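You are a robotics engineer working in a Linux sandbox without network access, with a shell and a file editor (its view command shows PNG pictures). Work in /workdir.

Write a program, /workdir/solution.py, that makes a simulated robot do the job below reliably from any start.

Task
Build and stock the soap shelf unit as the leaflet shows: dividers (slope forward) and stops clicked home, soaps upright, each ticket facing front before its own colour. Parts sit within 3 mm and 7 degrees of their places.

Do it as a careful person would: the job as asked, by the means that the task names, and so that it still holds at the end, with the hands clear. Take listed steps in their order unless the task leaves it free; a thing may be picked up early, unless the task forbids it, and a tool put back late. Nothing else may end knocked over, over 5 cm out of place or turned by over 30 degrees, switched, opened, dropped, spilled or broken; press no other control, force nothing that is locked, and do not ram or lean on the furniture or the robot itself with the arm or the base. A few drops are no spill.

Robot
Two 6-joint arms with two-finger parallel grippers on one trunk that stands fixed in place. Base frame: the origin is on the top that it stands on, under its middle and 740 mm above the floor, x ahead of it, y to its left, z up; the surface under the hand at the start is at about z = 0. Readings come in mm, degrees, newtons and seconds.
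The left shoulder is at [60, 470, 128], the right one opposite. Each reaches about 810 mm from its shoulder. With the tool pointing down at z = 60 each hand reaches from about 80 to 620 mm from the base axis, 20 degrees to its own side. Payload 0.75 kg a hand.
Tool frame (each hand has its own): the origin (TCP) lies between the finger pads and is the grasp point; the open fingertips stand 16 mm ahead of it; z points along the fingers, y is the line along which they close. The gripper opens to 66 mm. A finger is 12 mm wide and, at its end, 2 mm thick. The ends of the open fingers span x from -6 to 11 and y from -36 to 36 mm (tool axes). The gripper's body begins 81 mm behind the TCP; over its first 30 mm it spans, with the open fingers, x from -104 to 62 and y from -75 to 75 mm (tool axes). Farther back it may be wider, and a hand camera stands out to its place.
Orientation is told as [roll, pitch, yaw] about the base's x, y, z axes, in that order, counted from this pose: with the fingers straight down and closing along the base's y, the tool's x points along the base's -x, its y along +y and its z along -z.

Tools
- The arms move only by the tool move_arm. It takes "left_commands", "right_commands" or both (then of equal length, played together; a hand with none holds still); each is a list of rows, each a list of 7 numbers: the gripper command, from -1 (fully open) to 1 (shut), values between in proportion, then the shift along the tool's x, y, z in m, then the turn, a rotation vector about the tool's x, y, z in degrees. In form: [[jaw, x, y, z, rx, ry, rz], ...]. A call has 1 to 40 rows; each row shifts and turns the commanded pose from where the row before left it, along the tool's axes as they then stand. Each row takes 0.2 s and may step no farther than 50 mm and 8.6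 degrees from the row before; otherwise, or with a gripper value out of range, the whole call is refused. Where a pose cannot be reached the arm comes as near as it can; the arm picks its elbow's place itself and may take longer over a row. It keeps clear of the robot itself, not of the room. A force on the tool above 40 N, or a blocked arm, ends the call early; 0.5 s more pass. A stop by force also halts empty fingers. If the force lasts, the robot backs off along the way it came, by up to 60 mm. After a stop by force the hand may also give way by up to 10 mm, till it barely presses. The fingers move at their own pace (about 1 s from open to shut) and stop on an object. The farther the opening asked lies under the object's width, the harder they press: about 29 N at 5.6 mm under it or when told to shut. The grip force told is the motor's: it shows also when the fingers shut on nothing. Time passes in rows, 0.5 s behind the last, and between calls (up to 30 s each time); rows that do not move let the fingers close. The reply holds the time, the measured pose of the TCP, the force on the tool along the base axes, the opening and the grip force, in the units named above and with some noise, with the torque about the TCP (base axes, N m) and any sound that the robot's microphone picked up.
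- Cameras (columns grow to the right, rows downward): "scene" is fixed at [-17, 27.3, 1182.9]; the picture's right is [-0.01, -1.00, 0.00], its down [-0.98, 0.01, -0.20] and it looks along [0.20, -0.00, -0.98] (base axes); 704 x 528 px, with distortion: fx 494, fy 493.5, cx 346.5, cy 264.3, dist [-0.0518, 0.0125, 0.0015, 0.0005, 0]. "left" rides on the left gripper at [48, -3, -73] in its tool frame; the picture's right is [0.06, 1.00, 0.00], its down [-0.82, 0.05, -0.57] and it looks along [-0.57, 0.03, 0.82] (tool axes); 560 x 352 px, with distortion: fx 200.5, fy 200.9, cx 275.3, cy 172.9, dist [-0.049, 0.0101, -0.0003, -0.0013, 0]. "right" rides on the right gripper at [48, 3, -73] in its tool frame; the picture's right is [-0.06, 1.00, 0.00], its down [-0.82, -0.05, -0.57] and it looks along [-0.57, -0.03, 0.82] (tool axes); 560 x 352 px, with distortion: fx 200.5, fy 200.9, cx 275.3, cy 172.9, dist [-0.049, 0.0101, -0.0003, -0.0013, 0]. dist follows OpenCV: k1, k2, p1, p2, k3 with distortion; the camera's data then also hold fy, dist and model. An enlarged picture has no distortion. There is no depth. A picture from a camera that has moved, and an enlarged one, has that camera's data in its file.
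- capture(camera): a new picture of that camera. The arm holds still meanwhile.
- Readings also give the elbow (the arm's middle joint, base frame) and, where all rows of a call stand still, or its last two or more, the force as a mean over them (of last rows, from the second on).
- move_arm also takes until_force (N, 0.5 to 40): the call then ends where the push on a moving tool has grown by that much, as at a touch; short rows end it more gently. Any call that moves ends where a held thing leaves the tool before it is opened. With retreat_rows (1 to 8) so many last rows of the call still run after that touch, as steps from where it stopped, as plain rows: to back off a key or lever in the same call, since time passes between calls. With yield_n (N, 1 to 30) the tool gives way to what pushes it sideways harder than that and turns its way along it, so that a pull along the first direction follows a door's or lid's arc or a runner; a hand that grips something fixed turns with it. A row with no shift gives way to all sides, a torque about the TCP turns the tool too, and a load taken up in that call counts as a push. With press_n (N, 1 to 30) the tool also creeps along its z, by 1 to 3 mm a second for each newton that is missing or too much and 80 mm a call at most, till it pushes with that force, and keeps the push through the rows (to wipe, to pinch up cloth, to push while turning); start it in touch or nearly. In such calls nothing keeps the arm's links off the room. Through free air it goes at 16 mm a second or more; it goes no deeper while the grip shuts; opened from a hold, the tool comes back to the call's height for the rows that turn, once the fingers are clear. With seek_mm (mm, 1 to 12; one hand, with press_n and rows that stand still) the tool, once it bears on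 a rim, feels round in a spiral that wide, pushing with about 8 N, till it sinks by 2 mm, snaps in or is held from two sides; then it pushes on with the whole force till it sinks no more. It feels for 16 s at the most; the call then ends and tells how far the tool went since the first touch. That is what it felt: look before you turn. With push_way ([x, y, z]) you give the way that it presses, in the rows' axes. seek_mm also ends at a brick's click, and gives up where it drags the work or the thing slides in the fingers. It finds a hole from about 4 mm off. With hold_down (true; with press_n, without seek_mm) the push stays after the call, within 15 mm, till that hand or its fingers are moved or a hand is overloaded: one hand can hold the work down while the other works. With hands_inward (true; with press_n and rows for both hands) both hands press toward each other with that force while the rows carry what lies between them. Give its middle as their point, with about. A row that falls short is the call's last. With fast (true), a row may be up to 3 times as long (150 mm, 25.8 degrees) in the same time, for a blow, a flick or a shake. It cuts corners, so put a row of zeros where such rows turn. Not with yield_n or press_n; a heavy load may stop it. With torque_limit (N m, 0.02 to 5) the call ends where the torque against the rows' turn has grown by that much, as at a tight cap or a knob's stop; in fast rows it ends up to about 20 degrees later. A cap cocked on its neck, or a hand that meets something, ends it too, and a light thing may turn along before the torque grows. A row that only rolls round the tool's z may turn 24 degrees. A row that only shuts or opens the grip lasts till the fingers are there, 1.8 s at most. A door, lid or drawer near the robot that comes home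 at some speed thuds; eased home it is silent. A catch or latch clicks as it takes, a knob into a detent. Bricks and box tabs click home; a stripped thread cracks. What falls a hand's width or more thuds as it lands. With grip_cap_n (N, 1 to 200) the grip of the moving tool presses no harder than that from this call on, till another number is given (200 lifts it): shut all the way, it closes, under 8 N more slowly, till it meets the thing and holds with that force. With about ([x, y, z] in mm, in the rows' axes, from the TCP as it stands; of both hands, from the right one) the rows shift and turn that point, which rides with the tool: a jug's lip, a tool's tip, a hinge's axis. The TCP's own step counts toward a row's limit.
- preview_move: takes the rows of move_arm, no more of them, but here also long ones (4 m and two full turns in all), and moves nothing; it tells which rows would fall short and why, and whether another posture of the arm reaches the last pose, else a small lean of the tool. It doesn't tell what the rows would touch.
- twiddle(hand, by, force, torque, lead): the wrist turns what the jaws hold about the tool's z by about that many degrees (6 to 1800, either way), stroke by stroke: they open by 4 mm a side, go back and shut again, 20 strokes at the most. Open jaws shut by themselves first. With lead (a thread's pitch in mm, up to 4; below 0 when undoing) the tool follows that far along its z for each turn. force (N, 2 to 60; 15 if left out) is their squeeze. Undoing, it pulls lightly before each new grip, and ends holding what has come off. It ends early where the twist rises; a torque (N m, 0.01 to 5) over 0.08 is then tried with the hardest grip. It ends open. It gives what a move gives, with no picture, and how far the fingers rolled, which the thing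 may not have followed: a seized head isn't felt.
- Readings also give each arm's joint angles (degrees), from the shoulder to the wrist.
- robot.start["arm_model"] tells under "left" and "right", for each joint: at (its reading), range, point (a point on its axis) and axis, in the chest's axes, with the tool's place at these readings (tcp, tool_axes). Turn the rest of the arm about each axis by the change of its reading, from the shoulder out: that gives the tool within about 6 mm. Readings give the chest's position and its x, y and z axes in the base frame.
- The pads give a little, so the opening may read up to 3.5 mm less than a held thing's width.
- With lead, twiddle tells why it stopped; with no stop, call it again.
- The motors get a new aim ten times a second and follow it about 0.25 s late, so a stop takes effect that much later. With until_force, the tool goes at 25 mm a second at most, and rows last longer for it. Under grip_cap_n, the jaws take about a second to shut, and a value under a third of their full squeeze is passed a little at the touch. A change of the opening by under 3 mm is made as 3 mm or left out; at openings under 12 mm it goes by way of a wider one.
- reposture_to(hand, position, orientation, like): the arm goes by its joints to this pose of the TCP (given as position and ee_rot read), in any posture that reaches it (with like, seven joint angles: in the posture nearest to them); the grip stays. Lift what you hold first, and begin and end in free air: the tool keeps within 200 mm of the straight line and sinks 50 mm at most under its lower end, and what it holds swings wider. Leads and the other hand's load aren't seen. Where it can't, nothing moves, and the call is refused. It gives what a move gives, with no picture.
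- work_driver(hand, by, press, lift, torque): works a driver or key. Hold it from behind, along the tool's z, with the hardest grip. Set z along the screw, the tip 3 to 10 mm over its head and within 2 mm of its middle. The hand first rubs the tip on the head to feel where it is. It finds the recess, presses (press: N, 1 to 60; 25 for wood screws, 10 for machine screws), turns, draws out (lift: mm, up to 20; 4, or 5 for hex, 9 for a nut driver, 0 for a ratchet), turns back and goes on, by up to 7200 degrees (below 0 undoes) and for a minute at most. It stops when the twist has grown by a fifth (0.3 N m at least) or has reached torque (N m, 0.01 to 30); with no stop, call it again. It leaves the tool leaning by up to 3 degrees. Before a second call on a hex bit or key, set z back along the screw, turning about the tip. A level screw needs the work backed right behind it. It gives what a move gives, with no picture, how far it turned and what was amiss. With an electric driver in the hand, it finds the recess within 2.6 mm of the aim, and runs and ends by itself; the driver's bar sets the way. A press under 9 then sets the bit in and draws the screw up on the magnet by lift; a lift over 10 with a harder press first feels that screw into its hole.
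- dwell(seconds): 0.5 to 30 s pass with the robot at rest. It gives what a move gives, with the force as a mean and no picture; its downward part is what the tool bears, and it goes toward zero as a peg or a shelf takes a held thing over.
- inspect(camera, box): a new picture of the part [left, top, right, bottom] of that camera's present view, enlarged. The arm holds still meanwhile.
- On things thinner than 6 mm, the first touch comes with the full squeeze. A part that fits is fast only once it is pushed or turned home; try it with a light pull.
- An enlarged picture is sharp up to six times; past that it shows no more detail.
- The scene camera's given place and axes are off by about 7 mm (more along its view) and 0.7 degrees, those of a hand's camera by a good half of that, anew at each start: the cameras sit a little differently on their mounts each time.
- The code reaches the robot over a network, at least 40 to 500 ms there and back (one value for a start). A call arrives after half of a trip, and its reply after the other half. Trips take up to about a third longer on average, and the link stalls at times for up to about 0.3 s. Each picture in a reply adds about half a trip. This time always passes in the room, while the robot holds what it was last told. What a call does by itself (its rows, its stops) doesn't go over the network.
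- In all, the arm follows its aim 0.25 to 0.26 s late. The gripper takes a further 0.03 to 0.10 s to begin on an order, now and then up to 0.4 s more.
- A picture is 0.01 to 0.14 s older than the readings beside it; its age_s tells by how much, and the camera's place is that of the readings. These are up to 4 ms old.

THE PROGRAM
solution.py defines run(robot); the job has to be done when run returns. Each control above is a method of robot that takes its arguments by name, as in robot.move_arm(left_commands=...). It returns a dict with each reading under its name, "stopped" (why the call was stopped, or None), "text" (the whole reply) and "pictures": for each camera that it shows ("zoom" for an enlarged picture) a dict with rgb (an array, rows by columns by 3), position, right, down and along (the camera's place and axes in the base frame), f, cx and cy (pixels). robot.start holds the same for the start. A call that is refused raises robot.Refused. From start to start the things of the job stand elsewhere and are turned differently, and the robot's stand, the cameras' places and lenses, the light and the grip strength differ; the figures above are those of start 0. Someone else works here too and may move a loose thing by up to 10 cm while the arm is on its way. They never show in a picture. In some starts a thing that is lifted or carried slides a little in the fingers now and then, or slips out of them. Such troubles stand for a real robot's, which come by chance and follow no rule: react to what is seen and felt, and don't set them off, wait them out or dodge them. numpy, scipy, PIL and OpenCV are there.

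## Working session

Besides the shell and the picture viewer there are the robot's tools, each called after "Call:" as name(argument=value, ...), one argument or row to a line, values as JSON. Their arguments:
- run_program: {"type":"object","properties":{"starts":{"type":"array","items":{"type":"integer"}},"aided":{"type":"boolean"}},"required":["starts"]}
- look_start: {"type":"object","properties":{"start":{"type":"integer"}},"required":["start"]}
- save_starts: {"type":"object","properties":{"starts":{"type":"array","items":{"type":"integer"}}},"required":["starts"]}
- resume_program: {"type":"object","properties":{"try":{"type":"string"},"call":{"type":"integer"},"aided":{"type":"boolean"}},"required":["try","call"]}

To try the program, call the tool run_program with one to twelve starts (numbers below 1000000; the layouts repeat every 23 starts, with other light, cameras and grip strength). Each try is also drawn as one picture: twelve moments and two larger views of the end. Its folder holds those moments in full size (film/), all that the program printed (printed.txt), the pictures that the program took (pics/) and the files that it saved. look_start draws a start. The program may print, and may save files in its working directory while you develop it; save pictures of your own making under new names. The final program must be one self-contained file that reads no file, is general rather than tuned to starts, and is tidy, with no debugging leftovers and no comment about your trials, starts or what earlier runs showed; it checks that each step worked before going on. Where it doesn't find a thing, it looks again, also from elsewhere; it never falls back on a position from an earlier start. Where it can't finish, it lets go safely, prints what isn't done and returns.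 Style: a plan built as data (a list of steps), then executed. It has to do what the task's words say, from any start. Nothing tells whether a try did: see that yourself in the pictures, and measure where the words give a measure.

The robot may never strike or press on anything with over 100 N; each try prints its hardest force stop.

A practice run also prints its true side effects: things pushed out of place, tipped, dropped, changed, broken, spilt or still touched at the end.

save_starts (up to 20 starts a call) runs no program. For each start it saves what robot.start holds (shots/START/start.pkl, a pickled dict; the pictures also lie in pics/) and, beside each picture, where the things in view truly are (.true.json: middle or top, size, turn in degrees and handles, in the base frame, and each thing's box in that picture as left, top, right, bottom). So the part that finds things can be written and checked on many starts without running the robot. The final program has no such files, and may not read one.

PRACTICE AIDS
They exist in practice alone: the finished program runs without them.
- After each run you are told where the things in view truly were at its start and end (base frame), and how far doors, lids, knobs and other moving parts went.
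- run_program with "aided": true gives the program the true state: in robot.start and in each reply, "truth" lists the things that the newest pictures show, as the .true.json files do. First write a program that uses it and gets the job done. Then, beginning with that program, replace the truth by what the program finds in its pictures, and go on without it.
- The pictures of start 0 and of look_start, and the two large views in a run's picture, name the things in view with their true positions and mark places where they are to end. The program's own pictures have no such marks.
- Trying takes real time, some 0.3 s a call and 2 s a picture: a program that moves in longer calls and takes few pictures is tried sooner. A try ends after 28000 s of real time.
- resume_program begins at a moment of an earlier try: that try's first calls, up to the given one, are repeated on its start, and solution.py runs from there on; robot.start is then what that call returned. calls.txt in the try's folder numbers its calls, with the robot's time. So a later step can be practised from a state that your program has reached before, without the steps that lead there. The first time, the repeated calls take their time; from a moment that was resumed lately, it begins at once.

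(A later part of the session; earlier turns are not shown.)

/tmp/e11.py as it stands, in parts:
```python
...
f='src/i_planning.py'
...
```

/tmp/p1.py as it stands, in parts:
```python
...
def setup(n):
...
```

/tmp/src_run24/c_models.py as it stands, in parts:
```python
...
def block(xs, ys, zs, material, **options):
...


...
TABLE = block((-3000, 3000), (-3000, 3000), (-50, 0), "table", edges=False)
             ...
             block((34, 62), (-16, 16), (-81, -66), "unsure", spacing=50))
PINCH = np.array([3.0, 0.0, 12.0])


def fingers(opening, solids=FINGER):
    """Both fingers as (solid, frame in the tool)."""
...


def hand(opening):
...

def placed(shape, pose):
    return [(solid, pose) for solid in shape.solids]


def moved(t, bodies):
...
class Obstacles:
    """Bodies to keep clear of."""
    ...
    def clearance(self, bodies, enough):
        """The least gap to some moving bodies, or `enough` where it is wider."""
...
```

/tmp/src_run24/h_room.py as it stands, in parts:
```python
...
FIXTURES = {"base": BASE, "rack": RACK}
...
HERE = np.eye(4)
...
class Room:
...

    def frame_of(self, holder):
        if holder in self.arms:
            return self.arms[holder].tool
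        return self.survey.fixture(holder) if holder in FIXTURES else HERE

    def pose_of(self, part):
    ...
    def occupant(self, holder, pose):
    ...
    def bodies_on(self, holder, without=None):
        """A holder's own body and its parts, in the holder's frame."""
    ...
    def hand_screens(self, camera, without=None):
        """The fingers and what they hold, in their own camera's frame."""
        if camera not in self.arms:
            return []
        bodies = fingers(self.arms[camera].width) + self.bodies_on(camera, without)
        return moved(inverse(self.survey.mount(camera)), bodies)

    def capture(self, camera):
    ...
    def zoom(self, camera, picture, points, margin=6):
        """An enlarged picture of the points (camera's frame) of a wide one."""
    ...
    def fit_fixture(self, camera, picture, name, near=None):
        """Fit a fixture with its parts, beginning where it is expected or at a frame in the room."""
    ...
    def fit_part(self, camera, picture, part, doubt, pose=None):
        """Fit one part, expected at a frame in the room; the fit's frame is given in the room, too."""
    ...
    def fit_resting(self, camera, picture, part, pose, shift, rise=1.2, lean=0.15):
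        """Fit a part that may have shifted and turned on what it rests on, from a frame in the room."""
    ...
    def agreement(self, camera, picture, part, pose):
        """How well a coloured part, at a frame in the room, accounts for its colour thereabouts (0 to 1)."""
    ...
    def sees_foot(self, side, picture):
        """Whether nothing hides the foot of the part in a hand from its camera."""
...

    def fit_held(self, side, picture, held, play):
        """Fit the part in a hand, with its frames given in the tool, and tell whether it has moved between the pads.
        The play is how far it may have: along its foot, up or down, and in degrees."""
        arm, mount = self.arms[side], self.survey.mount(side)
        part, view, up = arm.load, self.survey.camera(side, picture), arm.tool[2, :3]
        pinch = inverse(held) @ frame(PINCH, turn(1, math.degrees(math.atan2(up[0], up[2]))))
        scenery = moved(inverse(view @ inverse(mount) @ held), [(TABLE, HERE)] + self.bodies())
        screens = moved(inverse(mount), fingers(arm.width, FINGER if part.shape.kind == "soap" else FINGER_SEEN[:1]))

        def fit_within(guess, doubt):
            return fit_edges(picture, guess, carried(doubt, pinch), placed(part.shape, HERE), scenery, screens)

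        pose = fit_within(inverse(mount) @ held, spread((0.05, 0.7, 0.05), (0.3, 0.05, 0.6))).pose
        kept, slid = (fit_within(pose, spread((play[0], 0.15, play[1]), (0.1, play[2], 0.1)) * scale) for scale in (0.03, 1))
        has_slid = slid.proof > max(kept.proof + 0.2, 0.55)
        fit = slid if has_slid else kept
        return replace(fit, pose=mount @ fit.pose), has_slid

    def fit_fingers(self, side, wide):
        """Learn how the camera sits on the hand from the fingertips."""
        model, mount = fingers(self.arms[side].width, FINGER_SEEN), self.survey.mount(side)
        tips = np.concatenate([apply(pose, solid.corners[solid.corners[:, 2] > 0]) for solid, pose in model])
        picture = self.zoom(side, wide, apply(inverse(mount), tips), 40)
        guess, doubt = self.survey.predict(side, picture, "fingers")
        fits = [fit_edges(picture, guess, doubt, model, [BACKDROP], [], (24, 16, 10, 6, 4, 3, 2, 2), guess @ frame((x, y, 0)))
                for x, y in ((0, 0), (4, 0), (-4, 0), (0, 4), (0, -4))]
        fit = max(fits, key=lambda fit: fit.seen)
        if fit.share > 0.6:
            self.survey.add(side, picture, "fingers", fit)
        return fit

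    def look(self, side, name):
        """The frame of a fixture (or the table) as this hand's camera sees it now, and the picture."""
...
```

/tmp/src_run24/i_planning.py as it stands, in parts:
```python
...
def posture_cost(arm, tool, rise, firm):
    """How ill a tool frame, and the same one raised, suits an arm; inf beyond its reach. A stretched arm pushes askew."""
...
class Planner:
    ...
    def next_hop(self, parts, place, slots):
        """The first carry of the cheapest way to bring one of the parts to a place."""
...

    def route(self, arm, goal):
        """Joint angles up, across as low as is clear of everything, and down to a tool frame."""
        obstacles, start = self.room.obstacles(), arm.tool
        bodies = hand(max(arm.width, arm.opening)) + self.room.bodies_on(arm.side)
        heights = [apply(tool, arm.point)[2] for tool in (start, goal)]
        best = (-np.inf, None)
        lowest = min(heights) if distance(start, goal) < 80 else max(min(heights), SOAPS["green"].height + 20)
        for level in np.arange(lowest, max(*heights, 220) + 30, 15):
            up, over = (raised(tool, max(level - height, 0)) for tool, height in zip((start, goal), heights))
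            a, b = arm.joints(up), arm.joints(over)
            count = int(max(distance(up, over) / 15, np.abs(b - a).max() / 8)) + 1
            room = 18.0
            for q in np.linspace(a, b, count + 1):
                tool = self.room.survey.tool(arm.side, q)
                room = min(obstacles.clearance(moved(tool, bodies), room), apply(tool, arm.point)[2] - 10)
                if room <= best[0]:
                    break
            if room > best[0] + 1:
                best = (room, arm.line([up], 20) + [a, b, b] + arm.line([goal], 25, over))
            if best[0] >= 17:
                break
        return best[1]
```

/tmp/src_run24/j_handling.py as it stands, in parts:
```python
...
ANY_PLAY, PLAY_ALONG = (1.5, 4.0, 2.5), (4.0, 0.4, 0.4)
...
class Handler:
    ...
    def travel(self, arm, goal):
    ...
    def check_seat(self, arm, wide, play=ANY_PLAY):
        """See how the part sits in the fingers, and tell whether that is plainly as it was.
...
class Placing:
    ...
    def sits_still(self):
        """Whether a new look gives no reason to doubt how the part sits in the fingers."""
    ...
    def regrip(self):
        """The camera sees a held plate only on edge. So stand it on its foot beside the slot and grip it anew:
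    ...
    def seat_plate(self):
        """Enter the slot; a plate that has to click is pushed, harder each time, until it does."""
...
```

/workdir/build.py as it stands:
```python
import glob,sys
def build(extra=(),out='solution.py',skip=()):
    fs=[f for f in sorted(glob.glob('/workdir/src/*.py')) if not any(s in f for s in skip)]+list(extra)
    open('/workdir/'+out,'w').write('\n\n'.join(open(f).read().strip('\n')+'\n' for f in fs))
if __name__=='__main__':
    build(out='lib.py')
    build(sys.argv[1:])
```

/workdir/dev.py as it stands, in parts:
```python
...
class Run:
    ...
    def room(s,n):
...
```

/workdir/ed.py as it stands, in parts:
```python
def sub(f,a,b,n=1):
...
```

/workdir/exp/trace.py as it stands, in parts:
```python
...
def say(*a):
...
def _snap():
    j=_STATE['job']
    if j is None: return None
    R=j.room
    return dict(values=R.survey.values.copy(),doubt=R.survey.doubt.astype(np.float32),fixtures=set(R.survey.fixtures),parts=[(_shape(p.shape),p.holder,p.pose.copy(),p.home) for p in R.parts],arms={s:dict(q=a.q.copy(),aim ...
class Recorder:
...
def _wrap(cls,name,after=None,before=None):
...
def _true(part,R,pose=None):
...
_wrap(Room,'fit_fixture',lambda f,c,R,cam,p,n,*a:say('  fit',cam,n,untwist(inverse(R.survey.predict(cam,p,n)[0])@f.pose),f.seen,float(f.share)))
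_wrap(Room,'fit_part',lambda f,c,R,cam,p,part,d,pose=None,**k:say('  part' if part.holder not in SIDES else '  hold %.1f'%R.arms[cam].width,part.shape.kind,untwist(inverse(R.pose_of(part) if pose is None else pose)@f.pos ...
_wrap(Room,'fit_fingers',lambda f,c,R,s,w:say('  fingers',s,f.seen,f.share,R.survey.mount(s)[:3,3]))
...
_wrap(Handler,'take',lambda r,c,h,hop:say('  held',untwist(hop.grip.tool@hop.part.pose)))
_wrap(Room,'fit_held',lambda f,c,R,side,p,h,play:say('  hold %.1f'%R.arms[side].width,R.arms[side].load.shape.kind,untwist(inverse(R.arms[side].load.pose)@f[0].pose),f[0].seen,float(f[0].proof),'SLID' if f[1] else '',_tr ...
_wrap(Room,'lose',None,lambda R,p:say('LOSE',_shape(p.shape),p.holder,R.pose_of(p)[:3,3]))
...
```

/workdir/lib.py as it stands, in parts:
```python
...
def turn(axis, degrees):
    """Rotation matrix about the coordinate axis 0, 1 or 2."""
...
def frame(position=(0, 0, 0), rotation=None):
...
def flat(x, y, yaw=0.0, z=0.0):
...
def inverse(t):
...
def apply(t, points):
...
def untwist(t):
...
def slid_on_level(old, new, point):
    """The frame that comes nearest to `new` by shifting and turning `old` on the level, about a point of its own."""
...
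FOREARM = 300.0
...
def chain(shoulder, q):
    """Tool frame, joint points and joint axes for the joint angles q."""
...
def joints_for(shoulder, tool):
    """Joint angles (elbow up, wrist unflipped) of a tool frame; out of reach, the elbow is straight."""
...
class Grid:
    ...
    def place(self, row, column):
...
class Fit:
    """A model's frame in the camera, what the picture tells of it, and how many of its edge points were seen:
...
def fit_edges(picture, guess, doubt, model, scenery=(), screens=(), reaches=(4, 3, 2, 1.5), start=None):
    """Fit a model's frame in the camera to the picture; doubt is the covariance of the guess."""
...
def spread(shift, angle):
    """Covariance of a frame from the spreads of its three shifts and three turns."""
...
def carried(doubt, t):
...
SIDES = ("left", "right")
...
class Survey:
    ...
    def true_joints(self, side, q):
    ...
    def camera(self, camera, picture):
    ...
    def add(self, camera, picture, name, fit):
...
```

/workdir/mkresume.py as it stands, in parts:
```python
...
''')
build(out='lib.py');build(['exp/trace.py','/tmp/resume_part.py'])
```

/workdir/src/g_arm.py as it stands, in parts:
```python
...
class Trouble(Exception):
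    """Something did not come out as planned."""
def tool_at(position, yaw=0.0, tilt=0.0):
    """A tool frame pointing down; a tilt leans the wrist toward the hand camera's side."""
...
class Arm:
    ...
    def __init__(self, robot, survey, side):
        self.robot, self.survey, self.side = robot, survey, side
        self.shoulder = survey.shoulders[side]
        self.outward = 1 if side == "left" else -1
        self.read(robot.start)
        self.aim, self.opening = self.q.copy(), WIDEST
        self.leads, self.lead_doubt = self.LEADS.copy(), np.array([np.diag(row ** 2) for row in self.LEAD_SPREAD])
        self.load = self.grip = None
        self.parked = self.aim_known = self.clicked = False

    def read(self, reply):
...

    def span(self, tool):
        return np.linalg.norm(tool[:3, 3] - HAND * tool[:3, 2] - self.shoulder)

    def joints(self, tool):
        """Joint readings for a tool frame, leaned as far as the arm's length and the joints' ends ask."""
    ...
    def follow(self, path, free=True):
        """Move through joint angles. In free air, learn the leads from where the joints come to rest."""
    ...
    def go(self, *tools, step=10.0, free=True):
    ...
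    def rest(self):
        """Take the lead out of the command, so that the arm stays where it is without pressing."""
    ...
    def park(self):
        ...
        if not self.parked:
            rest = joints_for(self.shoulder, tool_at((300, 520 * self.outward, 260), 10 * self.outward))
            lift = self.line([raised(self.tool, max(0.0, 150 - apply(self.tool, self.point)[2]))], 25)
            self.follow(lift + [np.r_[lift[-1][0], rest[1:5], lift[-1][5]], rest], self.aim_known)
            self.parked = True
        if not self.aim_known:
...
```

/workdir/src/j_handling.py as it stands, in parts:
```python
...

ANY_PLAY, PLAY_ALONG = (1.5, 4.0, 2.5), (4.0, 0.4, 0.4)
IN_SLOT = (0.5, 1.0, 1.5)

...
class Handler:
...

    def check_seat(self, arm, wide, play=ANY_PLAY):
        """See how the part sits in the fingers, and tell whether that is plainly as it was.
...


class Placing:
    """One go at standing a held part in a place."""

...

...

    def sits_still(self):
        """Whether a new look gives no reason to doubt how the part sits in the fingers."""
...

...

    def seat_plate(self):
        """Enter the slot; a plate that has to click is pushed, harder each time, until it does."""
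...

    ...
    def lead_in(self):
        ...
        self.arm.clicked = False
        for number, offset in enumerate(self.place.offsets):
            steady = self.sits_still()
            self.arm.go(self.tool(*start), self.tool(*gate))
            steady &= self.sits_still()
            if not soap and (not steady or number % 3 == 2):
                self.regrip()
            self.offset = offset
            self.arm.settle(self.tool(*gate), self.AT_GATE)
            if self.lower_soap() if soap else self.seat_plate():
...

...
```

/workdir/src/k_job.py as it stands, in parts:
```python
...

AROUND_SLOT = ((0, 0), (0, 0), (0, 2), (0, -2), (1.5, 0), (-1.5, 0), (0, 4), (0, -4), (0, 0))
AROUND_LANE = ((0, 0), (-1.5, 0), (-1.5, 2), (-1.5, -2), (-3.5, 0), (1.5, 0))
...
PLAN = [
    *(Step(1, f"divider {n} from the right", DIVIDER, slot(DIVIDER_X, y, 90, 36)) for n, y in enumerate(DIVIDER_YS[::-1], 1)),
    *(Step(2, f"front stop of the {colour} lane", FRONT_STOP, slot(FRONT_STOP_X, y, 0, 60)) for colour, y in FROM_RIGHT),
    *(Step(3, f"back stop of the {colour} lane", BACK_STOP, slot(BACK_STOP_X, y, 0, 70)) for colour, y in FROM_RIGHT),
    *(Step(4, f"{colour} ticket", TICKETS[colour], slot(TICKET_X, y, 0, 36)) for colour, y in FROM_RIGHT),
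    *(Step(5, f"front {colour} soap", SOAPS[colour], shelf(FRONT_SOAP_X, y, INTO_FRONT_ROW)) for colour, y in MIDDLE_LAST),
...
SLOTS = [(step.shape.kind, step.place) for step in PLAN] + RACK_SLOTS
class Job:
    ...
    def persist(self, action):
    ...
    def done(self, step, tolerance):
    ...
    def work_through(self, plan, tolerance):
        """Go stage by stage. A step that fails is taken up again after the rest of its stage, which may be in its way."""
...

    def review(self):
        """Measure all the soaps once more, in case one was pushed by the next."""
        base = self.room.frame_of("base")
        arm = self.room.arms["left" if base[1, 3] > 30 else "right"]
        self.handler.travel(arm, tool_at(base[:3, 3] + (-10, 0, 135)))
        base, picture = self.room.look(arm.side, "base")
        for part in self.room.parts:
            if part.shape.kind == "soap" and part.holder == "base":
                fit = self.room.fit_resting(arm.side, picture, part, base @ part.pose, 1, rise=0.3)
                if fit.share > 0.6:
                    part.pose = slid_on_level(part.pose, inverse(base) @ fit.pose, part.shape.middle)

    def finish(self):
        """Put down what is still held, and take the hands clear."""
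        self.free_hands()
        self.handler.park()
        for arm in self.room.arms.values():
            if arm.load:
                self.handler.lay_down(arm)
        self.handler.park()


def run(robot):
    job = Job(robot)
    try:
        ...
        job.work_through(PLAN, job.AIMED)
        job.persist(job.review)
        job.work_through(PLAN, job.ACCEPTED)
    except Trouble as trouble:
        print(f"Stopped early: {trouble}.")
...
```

```bash
cd /workdir && python3 - <<'EOF'
from ed import sub
# models
sub('src/c_models.py','''PINCH = np.array([3.0, 0.0, 12.0])
''','''FOREARM_BODY = block((-40, 40), (-40, 40), (0, FOREARM), "unsure", spacing=300)
PINCH = np.array([3.0, 0.0, 12.0])
''')
sub('src/c_models.py','''def placed(shape, pose):''','''def swivelled(held, angle):
    """The frame, in the tool, of a part that has turned between the pads."""
    return frame(PINCH, turn(1, angle)) @ frame(-PINCH) @ held


def placed(shape, pose):''')
# arm
sub('src/g_arm.py','''        self.read(robot.start)
''','''        self.parking = joints_for(self.shoulder, tool_at((300, 520 * self.outward, 260), 10 * self.outward))
        self.read(robot.start)
''')
sub('src/g_arm.py','''    def span(self, tool):''','''    def bodies(self, q):
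        """The hand and the forearm, in the room, when the joints read q."""
        q = self.survey.true_joints(self.side, q)
        tool, points, _ = chain(self.shoulder, q)
        return moved(tool, hand(self.width)) + [(FOREARM_BODY, frame(points[2], turn(2, q[0]) @ turn(1, q[1] + q[2])))]

    def span(self, tool):''')
sub('src/g_arm.py','''            rest = joints_for(self.shoulder, tool_at((300, 520 * self.outward, 260), 10 * self.outward))
''','')
sub('src/g_arm.py','''np.r_[lift[-1][0], rest[1:5], lift[-1][5]], rest], self.aim_known)''','''np.r_[lift[-1][0], self.parking[1:5], lift[-1][5]], self.parking], self.aim_known)''')
open('src/g_arm.py','a').write('''
    @contextlib.contextmanager
    def visit(self, q):
        """Leave the parking place for a moment, and go back the same way."""
        self.follow([q])
        yield
        self.follow([self.parking])
        self.parked = True
''')
# room
sub('src/h_room.py','''        """The fingers and what they hold, in their own camera's frame."""
        if camera not in self.arms:
            return []
        bodies = fingers(self.arms[camera].width) + self.bodies_on(camera, without)
        return moved(inverse(self.survey.mount(camera)), bodies)
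''','''        """A hand's fingers and what they hold, and the other arm unless it is parked, in that hand's camera."""
        if camera not in self.arms:
            return []
        arm = self.arms[camera]
        bodies = fingers(arm.width) + self.bodies_on(camera, without)
        if not (other := self.partner(arm)).parked:
            bodies += moved(inverse(arm.tool), other.bodies(other.q) + self.bodies([other.side], without))
        return moved(inverse(self.survey.mount(camera)), bodies)
''')
sub('src/h_room.py','''    def frame_of(self, holder):''','''    def partner(self, arm):
        return next(other for other in self.arms.values() if other is not arm)

    def frame_of(self, holder):''')
s=open('src/h_room.py').read()
a=s.index('    def fit_held(');b=s.index('    def fit_fingers(')
s=s[:a]+'''    def fit_held(self, side, picture, held):
        """Fit the soap in a hand, with its frames given in the tool. It has slid only if that fits plainly better."""
        arm, mount = self.arms[side], self.survey.mount(side)
        part, view, up = arm.load, self.survey.camera(side, picture), arm.tool[2, :3]
        pinch = inverse(held) @ frame(PINCH, turn(1, math.degrees(math.atan2(up[0], up[2]))))
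        scenery = moved(inverse(view @ inverse(mount) @ held), [(TABLE, HERE)] + self.bodies())

        def fit_within(guess, doubt):
            return fit_edges(picture, guess, carried(doubt, pinch), placed(part.shape, HERE), scenery, self.hand_screens(side, part))

        pose = fit_within(inverse(mount) @ held, spread((0.05, 0.7, 0.05), (0.3, 0.05, 0.6))).pose
        kept, slid = (fit_within(pose, spread((1.5, 0.15, 4.0), (0.1, 2.5, 0.1)) * scale) for scale in (0.03, 1))
        fit = slid if slid.proof > max(kept.proof + 0.2, 0.55) else kept
        return replace(fit, pose=mount @ fit.pose)

    def fit_across(self, side, part, name, fixture):
        """Fit the plate in one hand from the other, against a fixture that the first hand sees at a frame.
        The fit's frame is given in the first hand's tool."""
        wide = self.capture(side)
        corners = [apply(self.frame_of(name), FIXTURES[name].corners), apply(self.pose_of(part), part.shape.solids[0].corners)]
        picture = self.zoom(side, wide, apply(inverse(self.survey.camera(side, wide)), np.vstack(corners)))
        ground = self.fit_fixture(side, picture, name)
        if ground.share < 0.33:
            return Fit(part.pose, np.zeros((6, 6)))
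        self.survey.add(side, picture, name, ground)
        tool = self.survey.camera(side, picture) @ ground.pose @ inverse(fixture) @ self.frame_of(part.holder)
        doubt = carried(spread((4, 0.3, 4), (0.2, 3, 0.3)), inverse(part.pose) @ frame(PINCH))
        fits = [self.fit_part(side, picture, part, doubt, tool @ swivelled(part.pose, angle)) for angle in (0, -12, 12)]
        fit = max(fits, key=lambda fit: fit.proof + 0.1 * (fit is fits[0]))
        return replace(fit, pose=inverse(tool) @ fit.pose)

'''+s[b:]
open('src/h_room.py','w').write(s)
# planner
sub('src/i_planning.py','''    def route(self, arm, goal):''','''    def side_view(self, arm):
        """Joint angles, if any, at which a parked hand sees the face of the plate in the other, well clear of everything."""
        other, views = self.room.partner(arm), []
        plate, obstacles = self.room.pose_of(other.load), Obstacles(self.room.obstacles().bodies + other.bodies(other.q))
        for bearing, away in itertools.product(range(0, 360, 10), (150, 200, 250, 300)):
            heading = flat(*plate[:2, 3], bearing)
            tool, facing = heading @ tool_at((-away, 0, 140 + away / 3), 0, 45), abs(heading[:3, 0] @ plate[:3, 0])
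            if facing > 0.4 and (cost := posture_cost(arm, tool, 0, False)) < np.inf:
                views.append((cost + away / 100 + 3 / facing, arm.joints(tool)))
        return next((q for _, q in sorted(views, key=lambda view: view[0])
                     if all(obstacles.clearance(arm.bodies(each), 41) > 40 for each in np.linspace(q, arm.q, 10, endpoint=False))), None)

    def route(self, arm, goal):''')
# handling
s=open('src/j_handling.py').read()
s=s.replace('''ANY_PLAY, PLAY_ALONG = (1.5, 4.0, 2.5), (4.0, 0.4, 0.4)
''','')
a=s.index('    def check_seat(');b=s.index('class Placing:')
s=s[:a]+'''    def note_seat(self, arm, held):
        """Take note of how the part sits in the fingers. If it has swivelled far, the carry has to be planned anew."""
        arm.load.pose = held
        if np.linalg.norm(untwist(arm.grip.tool @ held)[3:]) > 10:
            arm.grip = replace(arm.grip, tool=inverse(held))
            raise Trouble(f"a {arm.load.shape.kind} has swivelled in the fingers")

    def check_soap(self, arm, wide):
        """See how a soap sits in the fingers: by its edges, or else by its colour."""
        part, mount = arm.load, self.room.survey.mount(arm.side)
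        picture = self.room.zoom(arm.side, wide, apply(inverse(mount) @ part.pose, part.shape.solids[0].corners), 22)
        fit = self.room.fit_held(arm.side, picture, part.pose)
        if fit.proof <= 0.5:
            scores = {angle: self.room.agreement(arm.side, wide, part, arm.tool @ swivelled(part.pose, angle)) for angle in range(-72, 73, 4)}
            if max(scores.values()) < scores[0] + 0.08:
                return
            fit = self.room.fit_held(arm.side, wide, swivelled(part.pose, max(scores, key=scores.get)))
        self.note_seat(arm, fit.pose)

    def check_plate(self, arm, name, fixture):
        """See how a plate sits in the fingers. Their own camera sees it only on edge, so the other hand looks."""
        other = self.room.partner(arm)
        if (view := self.planner.side_view(other)) is not None:
            with other.visit(view):
                fit = self.room.fit_across(other.side, arm.load, name, fixture)
            if fit.proof > 0.5:
                self.note_seat(arm, fit.pose)


'''+s[b:]
a=s.index('    def sits_still(');b=s.index('    def seat_plate(')
s=s[:a]+'''    def line_up(self):
        """Come to the gate of the way in, and see meanwhile how the part sits in the fingers."""
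        arm, (start, gate) = self.arm, self.place.way[:2]
        for point in (start, gate):
            picture = self.look()
            if self.part.shape.kind == "soap":
                if self.room.sees_foot(arm.side, picture):
                    self.handler.check_soap(arm, picture)
            elif point is start:
                self.handler.check_plate(arm, self.place.holder, self.holder)
            if point is start:
                arm.go(self.tool(*start), self.tool(*gate))

'''+s[b:]
s=s.replace('''            steady = self.sits_still()
            self.arm.go(self.tool(*start), self.tool(*gate))
            steady &= self.sits_still()
            if not soap and (not steady or number % 3 == 2):
                self.regrip()
            self.offset = offset
''','''            self.look_in_hand(from_aside=True)
            self.offset = offset
            self.arm.go(self.tool(*start), self.tool(*gate))
            self.look_in_hand(from_aside=False)
''').replace('for number, offset in enumerate(self.place.offsets):','for offset in self.place.offsets:')
a=s.index('    def line_up(');b=s.index('    def seat_plate(')
s=s[:a]+'''    def look_in_hand(self, from_aside):
        """Look at the place, and at how the part sits in the fingers. A plate shows that only from aside."""
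        picture = self.look()
        if self.part.shape.kind != "soap":
            if from_aside:
                self.handler.check_plate(self.arm, self.place.holder, self.holder)
        elif self.room.sees_foot(self.arm.side, picture):
            self.handler.check_soap(self.arm, picture)

'''+s[b:]
open('src/j_handling.py','w').write(s)
# job
sub('src/k_job.py','''AROUND_SLOT = ((0, 0), (0, 0), (0, 2), (0, -2), (1.5, 0), (-1.5, 0), (0, 4), (0, -4), (0, 0))''','''AROUND_SLOT = ((0, 0), (0, 0), (0, 2), (0, -2), (1.5, 0), (-1.5, 0))''')
s=open('src/k_job.py').read()
a=s.index('    def review(');b=s.index('    def finish(')
s=s[:a]+'''    def review(self):
        """Measure all the soaps once more, in case one was pushed by the next. Each counts by its best view."""
        base = self.room.frame_of("base")
        arm = self.room.arms["left" if base[1, 3] > 30 else "right"]
        shares = {part: 0.45 for part in self.room.parts if part.shape.kind == "soap" and part.holder == "base"}
        for y in (-35, 35):
            self.handler.travel(arm, tool_at(base[:3, 3] + (30, y, 145)))
            seen, picture = self.room.look(arm.side, "base")
            for part in shares:
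                fit = self.room.fit_resting(arm.side, picture, part, seen @ part.pose, 1.5, rise=0.3)
                if fit.share > shares[part]:
                    shares[part], part.pose = fit.share, slid_on_level(part.pose, inverse(seen) @ fit.pose, part.shape.middle)

    def put_right(self, plan):
        """Review the unit and set right what is off, asking a little less each time, until a review finds nothing."""
        for tolerance in np.linspace(self.AIMED + 0.3, self.ACCEPTED, 3):
            self.persist(self.review)
            if all(self.done(step, tolerance) for step in plan):
                return
            self.work_through(plan, tolerance)
        self.persist(self.review)

'''+s[b:]
s=s.replace('''        job.persist(job.review)
        job.work_through(PLAN, job.ACCEPTED)
''','''        job.put_right(PLAN)
''')
open('src/k_job.py','w').write(s)
# trace
s=open('exp/trace.py').read()
s=s.replace("""_wrap(Room,'fit_held',lambda f,c,R,side,p,h,play:say('  hold %.1f'%R.arms[side].width,R.arms[side].load.shape.kind,untwist(inverse(R.arms[side].load.pose)@f[0].pose),f[0].seen,float(f[0].proof),'SLID' if f[1] else '',_true(R.arms[side].load,R,f[0].pose)))""",
"""_wrap(Room,'fit_held',lambda f,c,R,side,p,h:say('  hold %.1f'%R.arms[side].width,R.arms[side].load.shape.kind,untwist(inverse(R.arms[side].load.pose)@f.pose),f.seen,float(f.proof),_true(R.arms[side].load,R,f.pose)))
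_wrap(Room,'fit_across',lambda f,c,R,side,part,n,F:(say('  ACROSS',part.shape.kind,untwist(inverse(part.pose)@f.pose),f.seen,float(f.share),float(f.proof),'from',(inverse(R.pose_of(part))@R.arms[side].tool@R.survey.mount(side))[:3,3].round(),_true(part,R,f.pose)),_STATE['log'][-1][3].update(fixture=F.copy(),parked={s:a.parked for s,a in R.arms.items()})))
_wrap(Planner,'side_view',lambda q,c,*a:q is None and say('NO SIDE VIEW'))""")
s=s.replace("'  part' if part.holder not in SIDES else '  hold %.1f'%R.arms[cam].width","'  part' if part.holder not in SIDES else '   side'")
s=s.replace("leads=a.leads.copy(),grip","leads=a.leads.copy(),parked=a.parked,grip")
open('exp/trace.py','w').write(s)
EOF
python3 build.py && cat > /tmp/p2.py <<'EOF'
"""side view feasibility over the dry-run plans"""
import sys,time; sys.path.insert(0,'/tmp'); sys.path.insert(0,'/workdir')
from p1 import *
for n in map(int,sys.argv[1:]):
    J=setup(n);R=J.room;t=time.time();o=f"{n}:"
    for step in PLAN[:13]:
        o+=' |'
        for k in range(4):
            if J.done(step,2):break
            parts=[p for p in R.parts if p.shape is step.shape and not p.home];parts=[p for p in parts if p.holder=='base'] or parts
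            halts=[x for kk,x in SLOTS if kk==step.shape.kind and x is not step.place and not R.occupant(x.holder,x.pose)]
            h=J.planner.next_hop(parts,step.place,halts)
            arm=R.arms[h.side];oth=R.partner(arm);oth.q=oth.parking.copy();oth.width=66
            tool=R.frame_of(h.place.holder)@h.place.pose@frame((0,0,h.place.way[0][1]))@h.grip.tool
            arm.q=arm.joints(tool);arm.width=3;arm.load=h.part;h.part.holder=h.side;h.part.pose=inverse(h.grip.tool)
            q=J.planner.side_view(oth)
            if q is None:o+=' NONE'
            else:
                v=(inverse(R.pose_of(h.part))@R.survey.tool(oth.side,q)@R.survey.mount(oth.side))[:3,3]
                o+=' %.0f/%.0f'%(math.degrees(math.atan2(abs(v[1]),abs(v[0]))),np.linalg.norm(v)/10)
            arm.load=None
            h.part.holder,h.part.pose=h.place.holder,h.place.pose;h.part.home=h.place is step.place
    print(o,f'{time.time()-t:.0f}s',flush=True)
EOF
python3 /tmp/p2.py 0 1 2 3 4 5 6 7 8 9 10 11 12 13 14 15 16 17 18 19
```

```text
0: | 1/29 | 9/29 | 9/29 | 11/29 | 60/32 | 60/32 | 34/27 50/32 | 59/27 | 49/27 | 49/27 | 61/29 | 50/34 | 41/29 1s
1: | 1/29 9/29 | 1/29 | 1/29 | 9/29 | 41/27 | 41/27 | 41/27 | 39/27 | 29/32 | 39/32 | 41/29 | 41/29 | 41/29 2s
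2: | 1/29 9/29 | 1/29 9/29 | 1/29 1/29 | 1/29 | 61/27 | 41/27 51/33 | 41/27 | 59/27 | 39/27 | 29/32 | 31/29 51/34 | 41/29 | 31/29 2s
3: | 1/29 | 9/29 | 11/29 9/29 | 11/29 | 61/33 | 51/33 | 42/32 51/33 | 59/27 | 61/27 | 49/27 | 61/29 | 51/34 | 41/29 2s
4: | 1/29 9/29 | 1/29 1/29 | 1/29 | 1/29 | 41/27 51/33 | 41/27 | 41/27 | 49/27 | 29/32 | 39/32 | 41/34 51/34 | 41/29 | 41/29 2s
5: | 1/29 1/29 | 1/29 | 1/29 | 1/29 | 41/27 | 41/27 | 41/27 | 39/27 | 29/32 | 39/32 | 41/29 | 41/29 | 41/29 2s
6: | 1/29 9/29 | 1/29 1/29 | 1/29 | 1/29 | 41/27 51/33 | 41/27 | 41/27 | 49/27 | 39/27 | 39/32 | 41/34 41/29 | 41/29 | 41/29 2s
7: | 1/29 9/29 | 1/29 1/29 | 1/29 | 1/29 | 41/27 51/33 | 41/27 | 41/27 | 29/27 | 39/27 | 40/32 | 40/34 51/34 | 41/29 | 41/29 2s
8: | 1/29 9/29 | 1/29 1/29 | 1/29 | 1/29 | 41/27 51/33 | 41/27 | 41/27 | 49/27 | 29/32 | 39/32 | 41/34 51/34 | 41/29 | 41/29 2s
9: | 1/29 9/29 | 1/29 1/29 | 1/29 | 1/29 | 41/27 51/33 | 41/27 | 41/27 | 49/27 | 39/27 | 39/32 | 41/34 51/34 | 41/29 | 41/29 2s
10: | 1/29 9/29 | 1/29 1/29 | 1/29 | 1/29 | 41/27 51/32 | 41/27 | 41/27 | 49/27 | 39/27 | 39/32 | 41/34 41/29 | 31/29 | 41/29 2s
11: | 1/29 9/29 | 1/29 1/29 | 1/29 | 1/29 | 41/27 51/33 | 41/27 | 41/27 | 49/27 | 39/27 | 39/32 | 41/34 41/29 | 41/29 | 41/29 2s
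12: | 1/29 9/29 | 1/29 1/29 | 1/29 | 1/29 | 41/27 51/33 | 41/27 | 41/27 | 49/27 | 39/27 | 39/32 | 41/34 51/29 | 41/29 | 41/29 2s
13: | 1/29 9/29 | 1/29 9/29 | 11/29 | 1/29 | 61/33 | 41/27 51/33 | 41/27 | 59/27 | 29/27 | 39/27 | 41/34 51/34 | 41/29 | 41/29 2s
14: | 1/29 9/29 | 1/29 9/29 | 1/29 1/29 | 1/29 | 61/32 | 41/27 51/32 | 41/27 | 59/27 | 49/27 | 39/27 | 41/29 51/34 | 41/29 | 41/29 2s
15: | 1/29 9/29 | 1/29 1/29 | 1/29 | 1/29 | 41/27 51/32 | 41/27 | 41/27 | 29/27 | 39/27 | 39/32 | 41/34 41/29 | 31/29 | 41/29 2s
16: | 1/29 9/29 | 1/29 1/29 | 1/29 | 1/29 | 51/27 | 41/27 | 41/27 | 49/27 | 39/27 | 39/32 | 41/34 51/34 | 41/29 | 41/29 2s
17: | 1/29 9/29 | 1/29 1/29 | 1/29 | 1/29 | 41/27 50/33 | 41/27 | 41/27 | 49/27 | 39/27 | 39/32 | 41/34 50/34 | 41/29 | 41/29 2s
18: | 1/29 9/29 | 1/29 1/29 | 1/29 | 1/29 | 51/27 | 41/27 | 41/27 | 49/27 | 30/32 | 40/32 | 40/34 51/34 | 41/29 | 41/29 2s
19: | 1/29 1/29 | 1/29 | 1/29 | 9/29 | 41/27 | 41/27 | 41/27 | 29/27 | 29/32 | 39/32 | 41/29 | 41/29 | 41/29 2s
```

```bash
cd /workdir && ls && wc -l src/* && cat exp/trace.py && python3 build.py exp/trace.py && wc -l solution.py
```

```text
build.py
cal.pkl
coarse.pkl
dev.py
ed.py
exp
geofit.py
lib.py
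log.txt
m1.png
m2.png
mkresume.py
mont.py
pics
runs
shots
solution.py
src
start0
   125 src/a_geometry.py
   111 src/b_picture.py
   219 src/c_models.py
   158 src/d_fitting.py
   142 src/e_survey.py
   109 src/f_finding.py
   228 src/g_arm.py
   302 src/h_room.py
   218 src/i_planning.py
   259 src/j_handling.py
   213 src/k_job.py
  2084 total
import pickle as _pk, time as _tm, traceback as _tb
_LOG=open('log.txt','w');_STATE={'n':0,'t':0.0,'job':None,'log':[],'truth':None}
def say(*a):
    _LOG.write('%4d %5.0f '%(_STATE['n'],_STATE['t'])+' '.join(np.array2string(np.round(np.asarray(x,float),1)+0.0,precision=1,suppress_small=True,max_line_width=200) if isinstance(x,np.ndarray) else f'{x:.2f}' if isinstance(x,float) else str(x) for x in a)+'\n');_LOG.flush()
def _shape(s): return next((n for n,v in dict(DIVIDER=DIVIDER,FRONT_STOP=FRONT_STOP,BACK_STOP=BACK_STOP,**{'T'+k:v for k,v in TICKETS.items()},**{'S'+k:v for k,v in SOAPS.items()}).items() if v is s))
def _snap():
    j=_STATE['job']
    if j is None: return None
    R=j.room
    return dict(values=R.survey.values.copy(),doubt=R.survey.doubt.astype(np.float32),fixtures=set(R.survey.fixtures),parts=[(_shape(p.shape),p.holder,p.pose.copy(),p.home) for p in R.parts],arms={s:dict(q=a.q.copy(),aim=a.aim.copy(),width=a.width,opening=a.opening,leads=a.leads.copy(),parked=a.parked,grip=a.grip and dict(a.grip.__dict__)) for s,a in R.arms.items()})
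class Recorder:
    def __init__(s,r): s._r=r;s.start=r.start;s.Refused=r.Refused;s._add('start',{},r.start)
    def _add(s,name,k,r):
        c=dict(r)
        if isinstance(c.get('pictures'),dict): c['pictures']={n:{a:b for a,b in p.items() if a!='rgb'} for n,p in c['pictures'].items()}
        _STATE['t']=c.get('time',_STATE['t']);_STATE['truth']=c.get('truth') or _STATE['truth']
        if name=='move_arm':
            if r['stopped'] or r.get('heard') or 'out of reach' in r['text']: say('  !!',r['stopped'],r.get('heard'),[l for l in r['text'].split('\n') if 'reach' in l or 'short' in l])
            c.pop('text');k={a:(np.array(b,np.float32) if 'commands' in a else b) for a,b in k.items()}
        _STATE['log'].append((name,k,c,_snap() if name!='move_arm' else None))
    def __getattr__(s,name):
        f=getattr(s._r,name)
        def g(**k):
            r=f(**k);_STATE['n']+=1;s._add(name,k,r);return r
        return g
def _wrap(cls,name,after=None,before=None):
    if not hasattr(cls,name): return
    f=getattr(cls,name)
    def g(*a,**k):
        c=before(*a,**k) if before else None
        try: r=f(*a,**k)
        except Trouble as e:
            if not getattr(e,'said',0): say('TROUBLE',name,e);e.said=1
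            raise
        if after: after(r,c,*a,**k)
        return r
    setattr(cls,name,g)
def _gname(g,shape):
    return '%d/%.0f/%.0f'%(g.width,g.depth,math.degrees(math.asin(-g.tool[2,0])))+' yaw %.0f'%yaw_of(g.tool@frame((0,0,0),DOWN))
def _true(part,R,pose=None):
    T=_STATE['truth']
    if not T: return ''
    c=apply(R.pose_of(part) if pose is None else R.frame_of(part.holder)@pose,(0,0,part.shape.height/2));m=min((t for t in T if part.shape.kind in t['name']),key=lambda t:np.linalg.norm(t['centre']-c),default=None)
    return '' if m is None or np.linalg.norm(m['centre']-c)>40 else 'true-believed %s yaw %s tilt %s'%(np.round(m['centre']-c,1),m['yaw'],m['tilt'])
_wrap(Job,'__init__',lambda r,c,j,*a:_STATE.update(job=j))
_wrap(Job,'carry_out',lambda r,c,j,s,t:c and say('STEP END',s.name),lambda j,s,t:not j.done(s,t) and (say('STEP',s.name) or 1))
_wrap(Planner,'next_hop',lambda h,c,p,*a,**k:say('HOP',h.side,h.part.holder,h.part.pose[:2,3],'->',h.place.holder,h.place.pose[:2,3],_gname(h.grip,h.part.shape),float(h.cost)))
_wrap(Room,'fit_fixture',lambda f,c,R,cam,p,n,*a:say('  fit',cam,n,untwist(inverse(R.survey.predict(cam,p,n)[0])@f.pose),f.seen,float(f.share)))
_wrap(Room,'fit_part',lambda f,c,R,cam,p,part,d,pose=None,**k:say('  part' if part.holder not in SIDES else '   side',part.shape.kind,untwist(inverse(R.pose_of(part) if pose is None else pose)@f.pose),f.seen,float(f.share),float(f.proof),_true(part,R)))
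_wrap(Room,'fit_fingers',lambda f,c,R,s,w:say('  fingers',s,f.seen,f.share,R.survey.mount(s)[:3,3]))
_wrap(Room,'find_soaps',lambda f,c,R,*a,**k:say('soaps',[(_shape(p.shape)[1],*p.pose[:2,3].round().astype(int).tolist(),round(yaw_of(p.pose)) if p.upright else 'lies %s'%p.pose[2:,:3].round().tolist()) for p in R.parts if p.holder=='table']))
_wrap(Arm,'settle',lambda r,c,a,t,*x,**k:say('  settle',_STATE['n']-c[1],c[0],'->',a.miss(t)),lambda a,t,*x,**k:(a.miss(t),_STATE['n']))
_wrap(Arm,'go',lambda r,c,a,*t,**k:say('  go',a.miss(t[-1])))
_wrap(Handler,'travel',lambda r,c,h,a,t:say('  travel',a.miss(t)))
_wrap(Arm,'push',lambda r,c,a,n:say('  push',n,untwist(inverse(c)@a.tool),np.array(a.reply[a.side+'_ft_force'])),lambda a,n:a.tool)
_wrap(Arm,'set_jaw',lambda r,c,a,o,**k:say('  jaw',o,a.width,a.reply[a.side+'_gripper_force'],untwist(inverse(c)@a.tool)),lambda a,o,**k:a.tool)
_wrap(Handler,'take',lambda r,c,h,hop:say('  held',untwist(hop.grip.tool@hop.part.pose)))
_wrap(Room,'fit_held',lambda f,c,R,side,p,h:say('  hold %.1f'%R.arms[side].width,R.arms[side].load.shape.kind,untwist(inverse(R.arms[side].load.pose)@f.pose),f.seen,float(f.proof),_true(R.arms[side].load,R,f.pose)))
_wrap(Room,'fit_across',lambda f,c,R,side,part,n,F:(say('  ACROSS',part.shape.kind,untwist(inverse(part.pose)@f.pose),f.seen,float(f.share),float(f.proof),'from',(inverse(R.pose_of(part))@R.arms[side].tool@R.survey.mount(side))[:3,3].round(),_true(part,R,f.pose)),_STATE['log'][-1][3].update(fixture=F.copy(),parked={s:a.parked for s,a in R.arms.items()})))
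_wrap(Planner,'side_view',lambda q,c,*a:q is None and say('NO SIDE VIEW'))
_wrap(Room,'lose',None,lambda R,p:say('LOSE',_shape(p.shape),p.holder,R.pose_of(p)[:3,3]))
_wrap(Placing,'regrip',lambda r,c,p:say('  regripped',untwist(inverse(c)@p.part.pose)),lambda p:say('  REGRIP') or p.part.pose)
_wrap(Placing,'seat_plate',lambda r,c,p:say('  seat',r,p.offset,float(p.height())))
_wrap(Placing,'lower_soap',lambda r,c,p:say('  seat',r,p.offset,float(p.height())))
_wrap(Placing,'carry_out',lambda r,c,p:say('  put',untwist(inverse(p.place.pose)@p.part.pose)))
_wrap(Job,'review',lambda r,c,j:say('REVIEW',[(s.name[0]+s.shape.material[0],*(p.pose-s.place.pose)[:2,3].round(1).tolist()) for s in PLAN[-6:] if (p:=j.room.occupant('base',s.place.pose))]))
_wrap(Handler,'seek',lambda r,c,h,hop,x:say('SEEK',hop.part in h.room.parts,hop.part.holder));_wrap(Handler,'lay_down',None,lambda h,a:say('LAY DOWN'))
_wrap(Room,'shows',lambda r,c,R,cam,p,part,f:r or say('NOT SHOWN',float(f.share),float(R.agreement(cam,p,part,f.pose)) if part.shape.kind=='soap' else ''))
_wrap(Job,'prepare');_wrap(Job,'advance');_wrap(Job,'recover',None,lambda j:say('RECOVER'))
_wrap(Planner,'onward_hop',lambda h,c,p,*a,**k:h and say('ONWARD',h.side,'->',h.place.holder,h.place.pose[:2,3]))
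_run=run
def run(robot):
    t0=_tm.time()
    try: _run(Recorder(robot))
    except Exception: say(_tb.format_exc());print(_tb.format_exc()[-400:])
    finally:
        say('END real %.0f cpu %.0f'%(_tm.time()-t0,_tm.process_time()));_STATE['log'].append(('end',{},{},_snap()));_pk.dump(_STATE['log'],open('log.pkl','wb'))
2183 solution.py
```

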